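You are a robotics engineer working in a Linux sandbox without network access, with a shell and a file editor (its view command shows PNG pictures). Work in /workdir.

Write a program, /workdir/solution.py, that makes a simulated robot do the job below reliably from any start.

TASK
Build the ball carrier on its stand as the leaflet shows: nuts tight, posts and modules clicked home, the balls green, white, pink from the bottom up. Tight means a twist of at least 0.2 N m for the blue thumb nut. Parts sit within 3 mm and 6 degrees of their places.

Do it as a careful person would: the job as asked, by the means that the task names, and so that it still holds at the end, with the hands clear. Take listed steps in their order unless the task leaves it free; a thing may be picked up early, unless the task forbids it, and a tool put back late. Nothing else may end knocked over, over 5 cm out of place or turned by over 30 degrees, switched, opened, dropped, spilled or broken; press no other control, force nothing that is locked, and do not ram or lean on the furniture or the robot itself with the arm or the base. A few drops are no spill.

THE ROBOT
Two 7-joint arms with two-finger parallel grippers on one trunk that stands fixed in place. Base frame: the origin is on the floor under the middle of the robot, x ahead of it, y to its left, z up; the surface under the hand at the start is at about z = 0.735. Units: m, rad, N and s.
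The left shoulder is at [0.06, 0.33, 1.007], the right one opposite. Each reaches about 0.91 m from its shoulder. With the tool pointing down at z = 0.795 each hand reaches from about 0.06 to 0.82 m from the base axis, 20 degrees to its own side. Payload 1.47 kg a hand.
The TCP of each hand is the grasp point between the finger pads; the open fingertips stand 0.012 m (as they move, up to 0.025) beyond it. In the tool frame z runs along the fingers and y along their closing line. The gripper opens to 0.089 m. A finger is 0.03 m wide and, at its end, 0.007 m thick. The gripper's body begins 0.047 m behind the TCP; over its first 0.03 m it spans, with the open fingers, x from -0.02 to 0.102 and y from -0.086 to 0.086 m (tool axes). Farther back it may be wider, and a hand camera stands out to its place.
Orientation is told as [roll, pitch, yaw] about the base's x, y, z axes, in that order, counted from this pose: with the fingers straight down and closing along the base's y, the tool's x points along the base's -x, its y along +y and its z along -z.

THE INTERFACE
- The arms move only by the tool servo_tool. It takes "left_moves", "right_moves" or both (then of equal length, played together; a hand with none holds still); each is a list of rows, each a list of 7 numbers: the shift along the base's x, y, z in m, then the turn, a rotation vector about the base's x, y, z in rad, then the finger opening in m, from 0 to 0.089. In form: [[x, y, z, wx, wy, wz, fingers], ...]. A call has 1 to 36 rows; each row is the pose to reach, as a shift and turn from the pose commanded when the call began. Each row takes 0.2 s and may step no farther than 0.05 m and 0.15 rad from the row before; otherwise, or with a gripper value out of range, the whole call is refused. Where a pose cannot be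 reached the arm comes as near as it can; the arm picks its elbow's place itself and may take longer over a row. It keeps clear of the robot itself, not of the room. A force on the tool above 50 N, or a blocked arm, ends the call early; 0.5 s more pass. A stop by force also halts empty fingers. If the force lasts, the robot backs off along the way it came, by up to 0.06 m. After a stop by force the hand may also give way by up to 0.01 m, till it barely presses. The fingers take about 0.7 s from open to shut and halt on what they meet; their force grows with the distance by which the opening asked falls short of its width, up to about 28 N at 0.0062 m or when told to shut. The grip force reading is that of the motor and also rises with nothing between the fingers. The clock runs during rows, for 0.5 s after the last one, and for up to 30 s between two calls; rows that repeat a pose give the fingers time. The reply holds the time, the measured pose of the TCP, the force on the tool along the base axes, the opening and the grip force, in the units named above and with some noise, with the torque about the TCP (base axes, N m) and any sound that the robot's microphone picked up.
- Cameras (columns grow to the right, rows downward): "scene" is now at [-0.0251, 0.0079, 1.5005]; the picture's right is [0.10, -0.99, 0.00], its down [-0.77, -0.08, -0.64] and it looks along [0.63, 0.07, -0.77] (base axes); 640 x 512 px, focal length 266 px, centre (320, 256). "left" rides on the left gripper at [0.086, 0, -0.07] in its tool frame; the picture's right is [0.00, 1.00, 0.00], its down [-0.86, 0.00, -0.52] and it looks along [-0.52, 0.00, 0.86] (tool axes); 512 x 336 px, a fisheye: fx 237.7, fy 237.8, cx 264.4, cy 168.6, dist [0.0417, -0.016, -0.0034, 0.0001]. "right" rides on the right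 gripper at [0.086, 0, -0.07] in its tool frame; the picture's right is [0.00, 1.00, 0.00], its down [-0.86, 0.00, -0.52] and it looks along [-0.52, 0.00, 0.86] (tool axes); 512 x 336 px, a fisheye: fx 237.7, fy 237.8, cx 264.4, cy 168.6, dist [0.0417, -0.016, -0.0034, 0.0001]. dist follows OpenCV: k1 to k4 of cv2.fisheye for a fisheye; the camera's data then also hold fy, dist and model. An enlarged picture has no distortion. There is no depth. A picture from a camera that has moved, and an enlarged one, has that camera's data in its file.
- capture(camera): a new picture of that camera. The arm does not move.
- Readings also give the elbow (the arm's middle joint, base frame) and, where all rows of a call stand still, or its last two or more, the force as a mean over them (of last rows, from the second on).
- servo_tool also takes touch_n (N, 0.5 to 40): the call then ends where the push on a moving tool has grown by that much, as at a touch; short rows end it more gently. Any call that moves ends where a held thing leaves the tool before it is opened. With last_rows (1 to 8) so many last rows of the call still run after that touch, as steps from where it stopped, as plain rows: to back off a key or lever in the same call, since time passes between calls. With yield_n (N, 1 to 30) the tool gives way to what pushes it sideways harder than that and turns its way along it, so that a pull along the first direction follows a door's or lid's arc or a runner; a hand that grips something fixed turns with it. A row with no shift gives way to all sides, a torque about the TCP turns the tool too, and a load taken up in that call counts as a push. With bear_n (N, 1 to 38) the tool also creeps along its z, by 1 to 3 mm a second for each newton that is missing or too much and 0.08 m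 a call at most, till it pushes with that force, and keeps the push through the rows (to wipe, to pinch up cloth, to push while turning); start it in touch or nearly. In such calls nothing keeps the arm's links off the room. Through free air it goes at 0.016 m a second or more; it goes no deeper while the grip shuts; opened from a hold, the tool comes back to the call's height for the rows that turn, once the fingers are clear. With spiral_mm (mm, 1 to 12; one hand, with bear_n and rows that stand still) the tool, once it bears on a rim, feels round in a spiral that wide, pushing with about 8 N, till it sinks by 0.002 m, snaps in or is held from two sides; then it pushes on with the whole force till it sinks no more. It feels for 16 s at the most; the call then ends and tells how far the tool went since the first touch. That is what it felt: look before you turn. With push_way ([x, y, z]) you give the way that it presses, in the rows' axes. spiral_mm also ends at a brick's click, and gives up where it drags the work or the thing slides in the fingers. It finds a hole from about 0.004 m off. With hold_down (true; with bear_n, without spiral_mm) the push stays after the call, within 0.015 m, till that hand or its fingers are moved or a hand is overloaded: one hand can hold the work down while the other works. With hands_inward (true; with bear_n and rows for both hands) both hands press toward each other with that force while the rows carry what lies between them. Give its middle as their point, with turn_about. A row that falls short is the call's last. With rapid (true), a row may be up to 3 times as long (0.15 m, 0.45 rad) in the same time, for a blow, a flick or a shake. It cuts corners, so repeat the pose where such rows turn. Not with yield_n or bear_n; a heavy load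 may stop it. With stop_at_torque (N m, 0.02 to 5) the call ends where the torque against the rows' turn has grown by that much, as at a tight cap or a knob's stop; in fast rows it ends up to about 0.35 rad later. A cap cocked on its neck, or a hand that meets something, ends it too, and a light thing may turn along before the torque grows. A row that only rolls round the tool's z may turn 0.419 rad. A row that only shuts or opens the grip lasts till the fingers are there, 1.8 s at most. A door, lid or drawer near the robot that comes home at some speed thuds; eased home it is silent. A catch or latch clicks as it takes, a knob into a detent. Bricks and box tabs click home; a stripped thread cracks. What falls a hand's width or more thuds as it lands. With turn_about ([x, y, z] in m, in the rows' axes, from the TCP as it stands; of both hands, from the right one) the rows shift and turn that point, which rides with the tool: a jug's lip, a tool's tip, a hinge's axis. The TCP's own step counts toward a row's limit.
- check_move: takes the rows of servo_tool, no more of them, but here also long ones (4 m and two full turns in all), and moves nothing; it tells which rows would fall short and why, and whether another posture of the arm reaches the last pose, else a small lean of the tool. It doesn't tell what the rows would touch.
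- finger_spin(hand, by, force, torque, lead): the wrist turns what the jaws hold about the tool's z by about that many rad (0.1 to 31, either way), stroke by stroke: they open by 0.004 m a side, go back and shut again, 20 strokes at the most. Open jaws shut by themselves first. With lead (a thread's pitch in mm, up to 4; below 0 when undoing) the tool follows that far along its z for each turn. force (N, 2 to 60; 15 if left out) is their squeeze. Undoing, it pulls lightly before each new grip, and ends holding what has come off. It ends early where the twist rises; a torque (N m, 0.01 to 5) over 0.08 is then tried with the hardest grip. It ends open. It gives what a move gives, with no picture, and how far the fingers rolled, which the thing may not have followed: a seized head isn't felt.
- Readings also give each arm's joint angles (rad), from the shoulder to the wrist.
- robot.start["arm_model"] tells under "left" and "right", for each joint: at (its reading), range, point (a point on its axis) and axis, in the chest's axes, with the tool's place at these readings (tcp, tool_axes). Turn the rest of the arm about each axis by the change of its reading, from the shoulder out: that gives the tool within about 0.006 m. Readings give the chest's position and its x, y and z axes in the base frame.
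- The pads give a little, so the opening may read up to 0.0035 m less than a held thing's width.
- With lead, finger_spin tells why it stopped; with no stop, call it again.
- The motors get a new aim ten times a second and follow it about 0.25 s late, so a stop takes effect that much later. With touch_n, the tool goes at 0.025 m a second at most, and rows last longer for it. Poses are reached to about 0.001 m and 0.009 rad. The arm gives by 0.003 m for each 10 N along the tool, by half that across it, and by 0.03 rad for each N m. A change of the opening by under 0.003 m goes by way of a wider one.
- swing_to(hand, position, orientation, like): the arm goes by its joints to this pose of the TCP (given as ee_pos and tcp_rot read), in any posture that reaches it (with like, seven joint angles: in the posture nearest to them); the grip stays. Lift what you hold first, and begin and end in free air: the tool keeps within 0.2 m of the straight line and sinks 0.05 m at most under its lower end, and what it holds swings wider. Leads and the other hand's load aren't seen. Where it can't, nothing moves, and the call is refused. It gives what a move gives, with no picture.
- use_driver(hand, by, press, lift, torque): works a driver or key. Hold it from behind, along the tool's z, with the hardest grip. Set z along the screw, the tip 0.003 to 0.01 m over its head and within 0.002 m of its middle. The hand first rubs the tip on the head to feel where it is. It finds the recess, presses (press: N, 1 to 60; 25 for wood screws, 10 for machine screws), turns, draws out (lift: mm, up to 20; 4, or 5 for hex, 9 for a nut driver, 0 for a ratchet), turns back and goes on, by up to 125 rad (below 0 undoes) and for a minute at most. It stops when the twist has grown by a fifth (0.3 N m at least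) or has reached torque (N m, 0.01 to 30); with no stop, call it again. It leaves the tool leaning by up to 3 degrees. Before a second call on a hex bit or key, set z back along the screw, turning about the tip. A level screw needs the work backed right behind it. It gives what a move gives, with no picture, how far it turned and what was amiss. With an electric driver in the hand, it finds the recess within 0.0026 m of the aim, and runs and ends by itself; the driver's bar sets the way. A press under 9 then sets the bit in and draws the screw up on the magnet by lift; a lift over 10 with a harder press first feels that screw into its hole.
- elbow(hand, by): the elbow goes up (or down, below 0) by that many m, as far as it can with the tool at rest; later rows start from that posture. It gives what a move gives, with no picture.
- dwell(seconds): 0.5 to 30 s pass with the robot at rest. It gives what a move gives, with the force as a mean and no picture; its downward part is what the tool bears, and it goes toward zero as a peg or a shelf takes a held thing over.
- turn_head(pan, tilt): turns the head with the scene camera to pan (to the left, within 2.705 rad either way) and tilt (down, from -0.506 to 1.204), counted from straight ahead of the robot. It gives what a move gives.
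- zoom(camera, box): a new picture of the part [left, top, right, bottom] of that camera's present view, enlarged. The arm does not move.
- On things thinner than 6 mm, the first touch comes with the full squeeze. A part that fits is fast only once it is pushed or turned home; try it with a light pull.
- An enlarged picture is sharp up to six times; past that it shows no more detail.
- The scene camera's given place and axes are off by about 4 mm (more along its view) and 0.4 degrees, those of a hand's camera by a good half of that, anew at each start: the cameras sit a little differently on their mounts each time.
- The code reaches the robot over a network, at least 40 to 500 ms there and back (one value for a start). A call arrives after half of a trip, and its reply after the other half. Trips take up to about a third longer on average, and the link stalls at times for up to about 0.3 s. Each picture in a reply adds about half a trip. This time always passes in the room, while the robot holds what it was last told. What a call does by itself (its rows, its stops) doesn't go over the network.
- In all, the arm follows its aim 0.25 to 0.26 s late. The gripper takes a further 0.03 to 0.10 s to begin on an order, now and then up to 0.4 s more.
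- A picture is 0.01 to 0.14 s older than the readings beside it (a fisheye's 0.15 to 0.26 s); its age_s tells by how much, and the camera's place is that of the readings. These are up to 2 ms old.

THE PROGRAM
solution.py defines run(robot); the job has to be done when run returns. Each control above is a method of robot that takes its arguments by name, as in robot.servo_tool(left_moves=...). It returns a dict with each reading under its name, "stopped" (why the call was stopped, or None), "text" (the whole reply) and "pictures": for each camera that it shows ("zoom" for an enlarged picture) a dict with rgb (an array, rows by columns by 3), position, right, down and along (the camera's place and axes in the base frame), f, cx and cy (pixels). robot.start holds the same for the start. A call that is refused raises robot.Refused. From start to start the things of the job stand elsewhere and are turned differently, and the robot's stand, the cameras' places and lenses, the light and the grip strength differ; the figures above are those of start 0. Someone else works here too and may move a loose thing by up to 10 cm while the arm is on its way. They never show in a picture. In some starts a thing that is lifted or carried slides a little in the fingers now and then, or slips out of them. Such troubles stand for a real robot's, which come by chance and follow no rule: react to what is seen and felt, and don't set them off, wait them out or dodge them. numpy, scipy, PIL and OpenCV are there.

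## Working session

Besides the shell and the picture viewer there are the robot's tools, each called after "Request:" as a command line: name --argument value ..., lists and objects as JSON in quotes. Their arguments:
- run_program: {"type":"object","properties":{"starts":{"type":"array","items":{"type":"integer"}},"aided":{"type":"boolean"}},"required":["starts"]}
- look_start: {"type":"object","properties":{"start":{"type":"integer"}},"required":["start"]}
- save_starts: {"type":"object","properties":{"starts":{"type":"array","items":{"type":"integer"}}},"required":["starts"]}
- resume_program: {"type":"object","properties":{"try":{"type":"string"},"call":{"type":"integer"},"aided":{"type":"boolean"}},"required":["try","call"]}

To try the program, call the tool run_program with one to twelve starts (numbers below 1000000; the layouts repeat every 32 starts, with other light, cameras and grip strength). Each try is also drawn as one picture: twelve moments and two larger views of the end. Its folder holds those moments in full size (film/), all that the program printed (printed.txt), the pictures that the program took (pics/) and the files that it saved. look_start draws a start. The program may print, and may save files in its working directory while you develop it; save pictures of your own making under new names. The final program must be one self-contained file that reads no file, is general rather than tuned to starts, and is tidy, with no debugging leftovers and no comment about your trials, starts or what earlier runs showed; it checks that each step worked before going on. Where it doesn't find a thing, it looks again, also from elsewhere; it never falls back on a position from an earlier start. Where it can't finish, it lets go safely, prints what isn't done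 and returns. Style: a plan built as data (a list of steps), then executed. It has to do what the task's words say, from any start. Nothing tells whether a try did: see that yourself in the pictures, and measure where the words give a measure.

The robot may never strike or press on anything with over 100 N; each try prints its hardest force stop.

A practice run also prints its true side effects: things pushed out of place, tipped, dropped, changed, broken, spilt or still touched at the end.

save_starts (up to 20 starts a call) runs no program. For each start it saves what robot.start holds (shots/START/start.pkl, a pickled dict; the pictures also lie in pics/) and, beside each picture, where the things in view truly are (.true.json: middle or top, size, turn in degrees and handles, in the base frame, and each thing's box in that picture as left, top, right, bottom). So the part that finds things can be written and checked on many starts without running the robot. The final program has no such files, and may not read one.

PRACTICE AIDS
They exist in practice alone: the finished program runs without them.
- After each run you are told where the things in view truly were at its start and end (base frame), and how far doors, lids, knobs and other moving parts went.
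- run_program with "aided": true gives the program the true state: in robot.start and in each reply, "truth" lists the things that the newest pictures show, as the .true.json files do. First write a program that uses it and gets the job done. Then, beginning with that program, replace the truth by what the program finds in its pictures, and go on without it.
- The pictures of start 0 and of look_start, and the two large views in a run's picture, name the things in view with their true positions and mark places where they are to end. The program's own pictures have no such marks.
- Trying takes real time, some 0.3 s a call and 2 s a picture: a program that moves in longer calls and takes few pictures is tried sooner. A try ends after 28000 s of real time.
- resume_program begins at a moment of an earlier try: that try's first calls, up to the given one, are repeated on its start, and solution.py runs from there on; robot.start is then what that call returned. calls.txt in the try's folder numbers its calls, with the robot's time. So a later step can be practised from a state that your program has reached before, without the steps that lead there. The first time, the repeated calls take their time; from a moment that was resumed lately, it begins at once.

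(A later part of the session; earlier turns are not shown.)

```bash
cd /workdir && cat src/80_handling.py src/85_choosing.py src/90_build.py
```

```text
# ---------------------------------------------------------------- handling

SQUEEZE = 0.008                                          # how far short of a part's width the jaws aim
KEPT = (MM, 0.5 * MM, 0.1 * MM, 0.003, 0.003, 0.01)      # how far off a held part may be, tool axes
SLID = (3 * MM, 0.5 * MM, 3 * MM, 0.02, 0.1, 0.02)       # the same for one that has slid
SEATED = 3 * MM                                          # a part that stops no higher is down


@dataclass
class Hold:
    """A part in a hand."""
    arm: Arm
    thing: Thing
    pose: np.ndarray        # in the tool's frame
    width: float
    origin: np.ndarray      # where it was taken from

    @property
    def load(self):
        return self.thing.shape, self.pose

    @property
    def frame(self):
        return self.arm.tool @ self.pose

    @property
    def gripped(self):
        return abs(self.arm.width - self.width) < 3 * MM

    def tool_for(self, frame):
        return frame @ inverse(self.pose)

    def height(self, place):
        """How far the part stands above a place."""
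        return (apply(self.frame, self.thing.shape.middle) - apply(place, self.thing.shape.middle))[2]

    def check(self):
        if not self.gripped:
            raise Trouble(f"the {self.thing.name} has left the hand")


def near(points, point, radius):
    return points[length(points[:, :2] - point[:2]) < radius]


class Handler:
    """Takes parts, carries them and lets them go."""

    def __init__(self, world, mover, lookout):
        self.world, self.mover, self.lookout = world, mover, lookout
        self.hold = None

    def take(self, move):
        """Look at a part from close by, grip it and lift it."""
        arm, thing = move.arm, move.thing
        arm.opening = move.opening
        self.mover.travel(arm, backed(thing.frame @ move.pick.tool, LOOK_BACK))
        if not self.lookout.inspect(arm, thing):
            thing.state = "lost"
            raise Trouble(f"the {thing.name} is not where it was")
        tool = thing.frame @ move.pick.tool
        cost, opening = pick_cost(arm, thing, move.pick, around(self.world.cloud(thing), thing.middle))
        if cost > move.cost + 4 or length(turn_between(arm.tool, tool)) > 0.3:
            raise Trouble(f"the {thing.name} lies otherwise than was planned for")
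        arm.opening = opening
        start, before = backed(tool, LOOK_BACK), backed(tool, min(LOOK_BACK, move.pick.reach + 8 * MM))
        stop = arm.follow(glide(arm.aim, start, 0.02) + glide(start, before, 0.015), still=1)
        arm.settle(before, MM)
        if stop or arm.slide(tool, 0.006, touch_n=4):
            raise Trouble(f"a finger met something on its way to the {thing.name}")
        arm.settle(tool, MM)
        arm.set_fingers(move.pick.width - SQUEEZE)
        log("closed", arm.width / MM, move.pick.width / MM, arm.reading("finger_force"), arm.reading("contact_force"), (arm.tool[:3, 3] - tool[:3, 3]) / MM, np.degrees(turn_between(tool, arm.tool)), "elbow", (arm.reading("elbow") - arm.posture(arm.tool).elbow) / MM)
        if not -4.5 * MM < arm.width - move.pick.width < 2 * MM:
            raise Trouble(f"the jaws did not close on the {thing.name}")
        in_hand, symmetry = inverse(arm.tool) @ thing.frame, move.pick.tool @ inverse(move.place.tool)
        in_hand[1, 3] = inverse(move.pick.tool)[1, 3]
        self.hold = Hold(arm, thing, in_hand @ symmetry, arm.width, thing.frame @ symmetry)
        thing.state = "held"
        if arm.slide(moved(arm.aim, UP * LIFT), 0.008):
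            raise Trouble(f"the {thing.name} did not come up")
        self.hold.check()
        return self.hold

    def carry(self, hold, tool):
        """Take a part somewhere, and see there how it sits in the hand."""
        arm, shape = hold.arm, hold.thing.shape
        self.mover.travel(arm, tool, hold.load)
        hold.check()
        view = arm.look(near(apply(hold.frame, shape.skin), arm.tool[:3, 3], 0.075), 16)
        kept, share = fit([view], shape, hold.frame, KEPT, (), (2, 1.2, 1.2), arm.tool[:3, :3])
        slid, slid_share = fit([view], shape, hold.frame, SLID, (), (6, 4, 3, 2, 1.2, 1.2), arm.tool[:3, :3])
        log("review", hold.frame, "kept", share, kept, "slid", slid_share, slid, arm.width / MM, "elbow", (arm.reading("elbow") - arm.posture(arm.tool).elbow) / MM)
        if max(share, slid_share) < 0.3:
            raise Trouble(f"the {hold.thing.name} has shifted in the hand")
        hold.pose = inverse(arm.tool) @ (kept if share > 0.7 * slid_share else slid)

    def let_go(self, hold, frame, state):
        """Open the jaws and draw the hand back."""
        arm = hold.arm
        hold.thing.frame, hold.thing.state, self.hold = frame, state, None
        arm.aim = arm.tool
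        arm.set_fingers(hold.width + MM + LET_GO)
        arm.slide(backed(arm.aim, LOOK_BACK), 0.012, still=1)

    def put_down(self, hold, frame):
        """Set a part down on the bench or in its holder."""
        arm = hold.arm
        self.carry(hold, hold.tool_for(moved(frame, UP * LIFT)))
        above = hold.tool_for(moved(frame, UP * 12 * MM))
        arm.slide(above, 0.012)
        arm.settle(above, MM)
        self.lower(hold, frame, -3 * MM, 2)
        if hold.thing.name == "post" and hold.height(frame) > SEATED:
            self.press(hold, frame, 8, spiral_mm=4)
        self.let_go(hold, frame, "loose")

    def sight(self, hold, base, berth):
        """Carry a part to its berth's side, and measure the base from there with the same hand."""
        arm, point = hold.arm, berth.frame[:3, 3]
        tool = hold.tool_for(moved(berth.frame, UP * berth.hover))
        if hold.thing.shape.radius > 0.1:
            cloud = around(self.world.cloud(), point)
            tool = min((moved(tool, side * 0.075 * tool[:3, 1] + UP * rise) for side in BOTH for rise in (0, 0.03)),
                       key=lambda at: strain(arm, [at]) + crowding(clearance(arm, at, arm.width, cloud, hold.load) - 0.012))
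        self.carry(hold, tool)
        view = arm.look(near(base.skin, point, 0.085), 12)
        others = self.world.others(base) + [(hold.thing.shape, hold.frame)]
        frame, share = fit([view], base.shape, base.frame, LYING, others, (4, 3, 2, 1.2, 1.2))
        log("sight", base.name, share, frame, base.frame)
        if share < 0.4:
            raise Trouble(f"the {base.name} could not be measured")
        change = frame @ inverse(base.frame)
        for thing in self.world.things:
            if thing is base or thing.state == base.state == "built":
                thing.frame = change @ thing.frame

    def mount(self, hold, step):
        """Bring a held part to its place on the carrier and join it there."""
        arm, base = hold.arm, self.world.one(step.base)
        for _ in range(3):
            self.sight(hold, base, step.berth(self.world))
            place = step.target(self.world)
            above = hold.tool_for(moved(place, UP * (step.entry + 3) * MM))
            hover = moved(above, UP * 11 * MM)
            level = moved(hover, UP * max(0, arm.aim[2, 3] - hover[2, 3]))
            arm.follow(glide(arm.aim, level, 0.015) + glide(level, above, 0.006), still=2)
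            arm.settle(above, 0.5 * MM, hold.thing.shape.radius / 2)
            log("above", hold.frame, place)
            if getattr(self, step.joint)(hold, step, place):
                break
            self.lift_off(hold, hover[2, 3])
        else:
            raise Trouble(f"the {step.part} did not go home")
        self.let_go(hold, place, "built")
        view = arm.look(near(hold.thing.skin, place[:3, 3], 0.085), 22)
        frame, share = fit([view], hold.thing.shape, place, (3 * MM,) * 3 + (0.05,) * 3, self.world.others(hold.thing), (5, 3, 2, 1.2, 1.2))
        log("verify", share, frame, place)

    def lift_off(self, hold, height):
        """Draw a part straight up till the TCP is at that height."""
        hold.arm.aim = hold.arm.tool
        hold.arm.slide(moved(hold.arm.aim, UP * max(0, height - hold.arm.aim[2, 3])), 0.005)

    def lower(self, hold, place, height, touch):
        """Go down till the part is at that height above a place, or touches. Tells whether it touched."""
        arm = hold.arm
        stop = arm.slide(moved(arm.aim, UP * (height - hold.height(place))), 0.003, touch_n=touch)
        log("lowered", hold.height(place) / MM, hold.frame, arm.reading("contact_force"), arm.reading("moment"))
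        hold.check()
        return bool(stop)

    def press(self, hold, place, force, rows=6, **options):
        arm = hold.arm
        arm.follow([arm.aim] * rows, bear_n=force, push_way=[0, 0, -1], **options)
        log("pressed", hold.height(place) / MM, hold.frame, arm.reading("contact_force"), arm.reading("moment"))
        hold.check()

    def rest(self, hold, step, place):
        self.lower(hold, place, -3 * MM, 3)
        if hold.height(place) > SEATED:
            self.press(hold, place, 10, spiral_mm=3)
        return hold.height(place) < SEATED

    def fall(self, hold, step, place):
        for _ in range(3):
            if not self.lower(hold, place, step.release * MM, 3) or hold.height(place) < step.release * MM + SEATED:
                return True
            self.press(hold, place, 8, spiral_mm=3)
        return False

    def click(self, hold, step, place):
        self.lower(hold, place, -3 * MM, 3)
        self.press(hold, place, 20, spiral_mm=3)
        if "click" not in hold.arm.link.readings["text"] and hold.height(place) < 4 * MM:
            self.press(hold, place, 30, 10)
        return hold.height(place) < SEATED

    def thread(self, hold, step, place):
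        arm = hold.arm
        self.lower(hold, place, 0, 3)
        for _ in range(6):
            reply = arm.link.call("finger_spin", hand=arm.side, by=31, force=15, torque=0.35, lead=1.5)
            log("spun", hold.height(place) / MM, hold.frame, arm.reading("contact_force"), arm.reading("moment"), arm.width / MM)
            if "twist" in reply["text"]:
                return True
        raise Trouble("the nut did not come tight")

    def recover(self):
        """After a trouble: put back what is held, and get the hands clear."""
        hold = self.hold
        if hold and hold.gripped:
            self.lift_off(hold, hold.arm.tool[2, 3] + LIFT)
            self.put_down(hold, hold.origin)
        elif hold:
            hold.thing.frame, hold.thing.state, self.hold = hold.frame, "lost", None
        for arm in self.mover.arms:
            if not arm.parked:
                arm.aim = arm.tool
                arm.set_fingers(max(arm.opening, arm.width + LET_GO))
                arm.slide(raised(arm, backed(arm.aim, 0.04), 0), 0.012)
# ---------------------------------------------------------------- choosing

AWKWARD = 4.5       # a move that costs more is worth some preparation
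ROOM = 0.045        # the clear bench that a part is best set down with, on every side


class Planner:
    """Decides which hand moves which part where."""

    def __init__(self, world, arms):
        self.world, self.arms = world, arms
        self.passed = {}

    def carrier(self, index):
        """The carrier as it will be when the plan has come to that step."""
        return np.vstack([self.world.one("stand").skin]
                         + [apply(step.target(self.world), SHAPES[step.part].skin) for step in PLAN[:index]])

    def cloud_at(self, index, *left_out):
        """All that will stand on the bench when the plan has come to that step."""
        return np.vstack([self.carrier(index)] + [
            thing.skin for thing in self.world.standing(*left_out)
            if thing.state == "fixed" or thing.state == "loose" and turn_of(thing.name) >= index])

    def fetch(self, step, without=None, bound=np.inf):
        """The cheapest way to bring a part straight to the carrier."""
        best, berth = None, step.berth(self.world)
        for thing in self.world.named(step.part, "loose"):
            if thing is not without:
                cloud = self.world.cloud(thing, without)
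                best = best_move(self.arms, thing, berth, cloud, best.cost if best else bound) or best
        return best

    def endangered(self):
        """Loose parts that lie in the carrier's way, or will be hard to take once it has grown."""
        for thing in self.world.things:
            if thing.state != "loose" or thing.name in ("chassis", "post"):
                continue
            if length(self.passed.get(thing, UP) - thing.middle) < 5 * MM:
                continue
            index = turn_of(thing.name)
            gap = thing.shape.gap(thing.frame, self.carrier(index)[len(SHAPES["stand"].skin):], 0.13)
            if gap < 8 * MM:
                yield thing
            elif gap < 0.13 and not best_move(self.arms, thing, None, self.cloud_at(index, thing), AWKWARD):
                now = best_move(self.arms, thing, None, self.world.cloud(thing))
                if now and not best_move(self.arms, thing, None, self.cloud_at(index, thing), now.cost + 2.5):
                    yield thing
            self.passed[thing] = thing.middle

    def hindrances(self, step, cost):
        """Loose parts without which a step would be much easier than that cost."""
        points = [step.target(self.world)[:3, 3]] + [thing.middle for thing in self.world.named(step.part, "loose")]

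        def distance(thing):
            return length(thing.skin[:, None, :2] - np.array(points)[:, :2]).min()

        loose = [thing for thing in self.world.things if thing.state == "loose" and thing.name != "post"]
        for thing in sorted(loose, key=distance):
            if distance(thing) < 0.11 and self.fetch(step, thing, min(cost - 2.5, 2 * AWKWARD)):
                yield thing

    def clear_spots(self, thing, view, cloud):
        """Poses for a part on bare bench, the roomiest first."""
        stand = self.world.one("stand").frame
        grid = level_grid(stand[:3, 3] + [-0.1, 0.03, 0], (0.17, 0.44), 0.02).reshape(-1, 3)
        tree, carrier = cKDTree(cloud[:, :2]), cKDTree(self.carrier(len(PLAN))[:, :2])
        folds = FOLDS.get(thing.name, 0)
        rim = contour(*(thing.shape.high - thing.shape.middle)[:2], 0.01, 0.012)[0] + thing.shape.middle * [1, 1, 0]
        spots = []
        for yaw in np.arange(0, 2 * np.pi / folds, np.pi / 2) if folds else [0.0]:
            points = grid[:, None] + np.vstack([rim, rim / 2]) @ turn(UP * yaw).T
            bare = view.sample(np.full(len(grid), "bench"), points, 1).mean(1)
            vacated = thing.shape.distances(apply(inverse(thing.frame), points)).min(-1) < 0.02
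            bare += vacated.mean(1)
            room = np.minimum(tree.query(points[..., :2])[0], 0.6 * carrier.query(points[..., :2])[0]).min(1)
            reach = np.max([length(grid[:, :2] - arm.shoulder[:2]) for arm in self.arms], 0)
            merit = np.minimum(room, ROOM) - 0.1 * np.maximum(reach - 0.58, 0) - 0.02 * length(grid - thing.middle)
            spots += [(merit[k], pose(grid[k], yaw)) for k in np.flatnonzero((bare > 0.85) & (room > 0.012))]
        chosen = []
        for _, frame in sorted(spots, key=lambda spot: -spot[0]):
            if all(length(frame[:3, 3] - other[:3, 3]) > 0.05 or yaw_of(frame) != yaw_of(other) for other in chosen):
                chosen.append(frame)
                yield frame

    def aside(self, thing, view, bound=np.inf):
        """The cheapest move to a clear spot from which a hand can later fetch the part, and that spot."""
        index, now = turn_of(thing.name), self.world.cloud(thing)
        later, berth = self.cloud_at(index, thing), PLAN[index].berth(self.world)
        takers = [move for arm in self.arms if (move := best_move([arm], thing, None, now, min(bound, 25)))]
        if not takers:
            return None, None
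        arms, least = [move.arm for move in takers], min(move.cost for move in takers)
        best = None, None
        for count, frame in enumerate(islice(self.clear_spots(thing, view, now), 40)):
            onward = best_move(self.arms, replace(thing, frame=frame), berth, later, min(bound - least, 3 * AWKWARD))
            move = onward and best_move(arms, thing, Berth(frame), now, min(bound - onward.cost, least + AWKWARD))
            if move:
                best, bound = (move, frame), move.cost + onward.cost
            if best[0] and bound < least + 0.5 + 0.3 * count:
                break
        return best

    def next_move(self, step, view):
        """The next move toward a step, with the spot on the bench where it ends, if it ends on one."""
        for thing in self.endangered():
            move, spot = self.aside(thing, view)
            if move:
                return move, spot
        direct = self.fetch(step)
        cost = direct.cost if direct else np.inf
        if cost > AWKWARD and not (direct and step.part == "post"):
            for thing in self.hindrances(step, cost):
                move, spot = self.aside(thing, view, 3 * AWKWARD if direct else np.inf)
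                if move:
                    return move, spot
            for thing in self.world.named(step.part, "loose") if step.part != "post" else ():
                move, spot = self.aside(thing, view, cost - 2)
                if move:
                    return move, spot
        if direct is None:
            raise Trouble(f"no hand can bring the {step.part}")
        return direct, None
# ---------------------------------------------------------------- building

MOVES = 14      # the most that one step may take, with all clearing and trying again


class Builder:
    """Works through the plan."""

    def __init__(self, robot):
        self.link, self.world = Link(robot), World()
        self.mover = Mover(self.link, self.world)
        self.lookout = Lookout(self.link, self.world, self.mover)
        self.planner = Planner(self.world, self.mover.arms)
        self.handler = Handler(self.world, self.mover, self.lookout)

    def carry_out(self, step):
        troubles = 0
        for _ in range(MOVES):
            try:
                self.lookout.refresh()
                move, spot = self.planner.next_move(step, self.lookout.view)
                log("MOVE", move.thing.name, move.arm.side, move.pick.lean, move.cost, move.thing.frame, "to", spot)
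                hold = self.handler.take(move)
                if spot is None:
                    return self.handler.mount(hold, step)
                self.handler.put_down(hold, spot)
            except Trouble as trouble:
                log("TROUBLE", trouble)
                troubles += 1
                if troubles > 3:
                    raise
                self.handler.recover()
        raise Trouble(f"the {step.part} took too many moves")
```

```bash
cd /workdir && cat dev/mk.py dev/r1.py dev/devlog.py dev/devrun.py dev/lg.sh dev/pic.py dev/rv.py dev/common.py; ls runs; nproc; free -g
```

```text
# usage: mk.py runfile LAST [run step]  -> solution.py (with embedded state)
import sys,glob,zlib,base64,pickle,py_compile
rf,last=sys.argv[1],int(sys.argv[2])
s='\n\n'.join(open(f).read() for f in sorted(glob.glob('/workdir/src/*.py'))+['/workdir/dev/devlog.py','/workdir/dev/devrun.py',rf])+f'\nLAST={last}\n'
if len(sys.argv)>3:
    d=open(f'/workdir/runs/{sys.argv[3]}/state{int(sys.argv[4]):02d}.pkl','rb').read()
    s+='STATE=%r\n'%base64.b64encode(zlib.compress(d)); print('resume call',pickle.loads(d)['n'])
open('/workdir/solution.py','w').write(s); py_compile.compile('/workdir/solution.py',doraise=True)
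def run(robot):
    b=Builder(robot); i=-1
    try:
        b.lookout.survey()
        for i in range(LAST):
            log('=== STEP',i,PLAN[i].part,'real',round(time.time()-_L['t0']))
            pickle.dump([(t.name,t.frame,t.state) for t in b.world.things],open('world%02d.pkl'%i,'wb'))
            b.carry_out(PLAN[i])
        for a in b.mover.arms: b.mover.park(a)
        print('all done')
    except Trouble as e: print('stopped at',i,e)
    except Exception:
        import traceback; print('CRASH at',i,traceback.format_exc()[-900:])
    print('calls',_L['n'],'real',round(time.time()-_L['t0']))
import pickle, time, base64, zlib
def _fmt(v):
    if isinstance(v,np.ndarray) and v.shape==(4,4):
        rv=np.degrees(turn_between(pose(yaw=yaw_of(v)),v))
        return '[%.1f %.1f %.1f y%.1f%s]'%(*(v[:3,3]-[0,0,TABLE_Z])*1e3,np.degrees(yaw_of(v)),' t%.1f,%.1f'%tuple(rv[:2]) if length(rv)>0.05 else '')
    if isinstance(v,np.ndarray): return '('+' '.join('%.2f'%x for x in v.ravel())+')'
    if isinstance(v,float): return '%.2f'%v
    return str(v)
_L={'n':0,'t':0,'f':None,'t0':time.time()}
def log(*a):
    if _L['f'] is None: _L['f']=open('log.txt','w')
    _L['f'].write('%d t%.0f '%(_L['n'],_L['t'])+' '.join(map(_fmt,a))+'\n'); _L['f'].flush()
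_call=Link.call
def _logged(self,control,**k):
    _L['n']+=1
    r=_call(self,control,**k)
    _L['t']=r.get('clock',_L['t'])
    keep=[l for l in r['text'].split('\n') if l.strip() and not l.startswith(('left_','right_','chest','head','clock','left joints','right joints'))]
    if keep and control not in ('zoom','capture'): log('   >',control,' / '.join(keep).replace('the force on the tool changed by as much as was asked','TOUCH').split('; the commanded pose')[0][:300], *[l for l in keep if 'ound' in l or 'hear' in l])
    if control not in ('zoom','capture'):
        if 'g' not in _L: _L['g']=open('arms.txt','w')
        _L['g'].write('%d %s %s\n'%(_L['n'],control,' '.join('%s %s %s q %s e %s w %s'%(h[0],r[h+'_ee_pos'],r[h+'_tcp_rot'],r[h+'_joint angles'],r[h+'_elbow'],r[h+'_gripper_width']) for h in ('left','right') if h+'_moves' in k or k.get('hand')==h))); _L['g'].flush()
    if 'truth' in r: _L['truth']=r['truth']
    return r
Link.call=_logged
STATE=None
def _save(b,i):
    import copy
    st=dict(i=i,n=_L['n'],things=b.world.things and [(t.name,t.frame,t.state) for t in b.world.things],mount=b.lookout.mount,
            lens={k:(v if k!='rgb' else v.shape) for k,v in b.lookout.lens.items()},
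            arms=[dict(mount=a.mount,bench=a.bench,parked=a.parked,opening=a.opening,aim=a.aim,lens={k:(v if k!='rgb' else v.shape) for k,v in a.lens.items()}) for a in b.mover.arms])
    pickle.dump(st,open('state%02d.pkl'%i,'wb')); log('STATE',i,'call',_L['n'])
def _lens(d): return dict(d,rgb=np.full(d['rgb'],100,np.uint8))
def _restore(robot,st):
    robot.start.setdefault('pictures',{})
    for side,a in zip(('left','right'),st['arms']): robot.start['pictures'][side]=_lens(a['lens'])
    if 'left_ee_pos' not in robot.start: robot.start.update(robot.dwell(seconds=0.5)|{'pictures':robot.start['pictures']}); _L['n']+=1
    b=Builder(robot); _L['n']+=st['n']
    b.world.things+=[Thing(*t) for t in st['things']]; b.lookout.mount=st['mount']; b.lookout.lens=_lens(st['lens'])
    for arm,a in zip(b.mover.arms,st['arms']): arm.mount,arm.bench,arm.parked,arm.opening,arm.aim=a['mount'],a['bench'],a['parked'],a['opening'],a['aim']
    return b
def _start(robot):
    if STATE:
        st=pickle.loads(zlib.decompress(base64.b64decode(STATE))); return _restore(robot,st),st['i']
    b=Builder(robot); b.lookout.survey(); return b,0
#!/bin/bash
# lg.sh run fromstep tostep [pattern]
grep -v "doubt" /workdir/runs/$1/log.txt | sed 's/the commanded pose.*//; s/stopped in row [0-9]* ([a-z]* hand)://; s/servo_tool//; s/ elbow / e/; s/the [a-z]* tool went since the first touch/went/; s/it sank and bears again, or is held from two sides/SANK/; s/ heard: [a-z]*$//' | awk -v a="STEP $2 " -v b="STEP $3 " 'index($0,a){p=1} index($0,b){p=0} p' | grep -E "${4:-.}" | cut -c1-190
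# pic.py run cols scale call...  -> /tmp/m.png
import sys,glob,cv2,numpy as np
def picmap(run):
    R=f'/workdir/runs/{run}/'; calls=[int(l.split()[0]) for l in open(R+'calls.txt') if l.split()[-1]=='zoom']
    fs=sorted(glob.glob(R+'pics/*zoom.png'),key=lambda f:int(f.split('/')[-1].split('_')[0]))
    if len(calls)!=len(fs): print('mismatch',len(calls),len(fs))
    return dict(zip(calls,fs))
if __name__=='__main__':
    cols,sc=int(sys.argv[2]),float(sys.argv[3]); ims=[]; run=sys.argv[1]
    for c in sys.argv[4:]:
        if ':' in c: run,c=c.split(':')
        i=cv2.imread(picmap(run)[int(c)]); i=(255*(i/255.)**0.8).astype(np.uint8)
        i=cv2.resize(i,None,fx=sc,fy=sc,interpolation=cv2.INTER_AREA if sc<1 else cv2.INTER_CUBIC); cv2.putText(i,c,(3,14),0,0.5,(0,255,255),1); ims.append(i)
    H=max(i.shape[0] for i in ims); W=max(i.shape[1] for i in ims); M=np.zeros((-(-len(ims)//cols)*H,cols*W,3),np.uint8)
    for k,i in enumerate(ims): M[k//cols*H:k//cols*H+i.shape[0],k%cols*W:k%cols*W+i.shape[1]]=i
    cv2.imwrite('/tmp/m.png',M)
exec(open('/workdir/dev/common.py').read())
from geo import load
from pic import picmap
import re
def fr(s):
    p=s.replace('y','').replace('t','').replace(',',' ').split(); v=list(map(float,p))
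    f=pose([v[0]*MM,v[1]*MM,0.735+v[2]*MM],np.radians(v[3]))
    return moved(f,rotation_vector=np.radians([v[4],v[5],0])) if len(v)>4 else f
def records(run,kinds=('review',)):
    R=f'/workdir/runs/{run}/'; pm=picmap(run); M={}; out=[]; B={s:View(load(R+f'pics/000_{s}.png')).bench for s in ('left','right')}
    tools={}
    for l in open(R+'arms.txt'):
        m=re.match(r'(\d+) \w+ ([lr]) (\[.*?\]) (\[.*?\]) q.* w (\S+)',l)
        if m: tools[int(m.group(1))]=(pose(eval(m.group(3)),rotation=Rotation.from_euler('xyz',eval(m.group(4))).as_matrix()@POINTING_DOWN),float(m.group(5)))
    for l in open(R+'log.txt'):
        w=l.split()
        if w[2]=='calibrated':
            a=[list(map(float,x.split())) for x in re.findall(r'\(([^)]*)\)',l)]; M[w[3]]=pose(np.array(a[0])*MM,rotation=turn(np.radians(a[1])))
        if w[2]=='MOVE': m=re.search(r'MOVE (.*) (left|right)',l); name,side=m.groups()
        if w[2] in kinds:
            n=int(w[0]); v=View(load(pm[n]),M[side],B[side]); tool,width=tools[max(k for k in tools if k<n)]
            v.jaws=[(jaws_shape(round(width/MM)),tool)]
            out.append(dict(n=n,kind=w[2],name=name,view=v,tool=tool,frames=[fr(s) for s in re.findall(r'\[([^]]*)\]',l)],run=run,line=l))
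    return out
def sheet(ims,cols,f='/tmp/m.png'):
    H=max(i.shape[0] for i in ims); W=max(i.shape[1] for i in ims); M=np.zeros((-(-len(ims)//cols)*H,cols*W,3),np.uint8)
    for k,i in enumerate(ims): M[k//cols*H:k//cols*H+i.shape[0],k%cols*W:k%cols*W+i.shape[1]]=i
    cv2.imwrite(f,M)
import glob, pickle, sys, inspect
for f in sorted(glob.glob('/workdir/src/*.py')): exec(compile(open(f).read(),f,'exec'))
exec(open('/workdir/dev/models.py').read())
sys.path.insert(0,'/workdir/dev')
from orth import pack
np.set_printoptions(precision=2,suppress=True,linewidth=200)
def draw(view,shape,frame,others=(),scale=1.0,reach=1.5,im=None):
    if im is None: im=(255*(view.picture['rgb'][:,:,::-1]/255.)**0.75).astype(np.uint8)
    im=cv2.resize(im,None,fx=scale,fy=scale,interpolation=cv2.INTER_AREA if scale<1 else cv2.INTER_CUBIC)
    P,N,C=outline(view,shape,frame,others)
    if len(P):
        o,w=edge_offsets(view,P,N,C,reach*MM)
        for (u,v),oo,ww in zip((view.project(P)*scale-0.5),o,w):
            cv2.circle(im,(int(u*8),int(v*8)),8,(0,255,0) if ww>0.5 and abs(oo)<max(0.5*MM,view.pixel_size(P[0])) else (0,0,255),-1,cv2.LINE_AA,3)
    return im
def fitdims(views,builder,frame,names,freedom=LYING,reaches=(3,2,1.2,1,1),pitch=2.5,**init):
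    d={k:v.default for k,v in inspect.signature(builder).parameters.items()}; d.update(init); d0=dict(d)
    frames=frame if isinstance(frame,list) else [frame]; groups=views if isinstance(frame,list) else [views]
    for reach in reaches:
        sh=Shape(builder(**d),pitch); alts=[Shape(builder(**{**d,k:d[k]+1e-5}),pitch) for k in names]
        R=[];O=[];W=[]
        for gi,(vs,fr) in enumerate(zip(groups,frames)):
          for v in vs:
            P,N,C=outline(v,sh,fr)
            if not len(P): continue
            o,w=edge_offsets(v,P,N,C,reach*MM)
            cores=apply(fr,sh.edges[0]); rr=sh.edges[4]
            idx=np.array([np.argmin(length(cores+rr[:,None]*n-p)) for p,n in zip(P,N)])
            cols=[(dot((a.edges[0]-sh.edges[0])[idx]@fr[:3,:3].T,N)+(a.edges[4]-rr)[idx])/1e-8 if len(a.edges[0])==len(rr) else np.zeros(len(P)) for a in alts]
            Jp=np.zeros((len(P),6*len(frames))); Jp[:,6*gi:6*gi+6]=np.hstack([N,np.cross(P-fr[:3,3],N)])
            R.append(np.hstack([Jp,np.array(cols).T.reshape(len(P),-1)]));O.append(o);W.append(w)
        R,O,W=map(np.concatenate,(R,O,W))
        st=robust_step(R,O,W,max(reach/2,0.5)*MM,[*freedom]*len(frames)+[3*MM]*len(names),np.r_[np.zeros(6*len(frames)),[(d[k]-d0[k])*MM for k in names]])
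        frames=[moved(fr,st[6*i:6*i+3],st[6*i+3:6*i+6]) for i,fr in enumerate(frames)]
        for k,s in zip(names,st[6*len(frames):]): d[k]+=s/MM
    res=O-R@st; ok=(W>0.5)&(abs(res)<0.5*MM)
    print(builder.__name__,{k:round(float(d[k]),2) for k in names},'inl %.2f rms %.3f'%(ok.mean(),res[ok].std()/MM),[(f[:3,3]*1000,round(np.degrees(yaw_of(f)),1)) for f in frames])
    return Shape(builder(**d),pitch),(frames if isinstance(frame,list) else frames[0])
def show_mount(m): return m[:3,3]*1000, np.degrees(turn_between(np.eye(4),m))
002_start1
003_start0
004_start0
005_start0
006_start0
007_start8
008_start0
008_start1
008_start18
008_start2
009_start11
009_start13
009_start14
009_start15
009_start17
009_start3
009_start4
009_start5
009_start50
009_start6
009_start7
009_start9
010_start11
010_start15
011_start11
011_start5
012_start5
013_start11
013_start17
013_start5
013_start7
2
               total        used        free      shared  buff/cache   available
Mem:               3           0           3           0           0           3
Swap:              0           0           0
```

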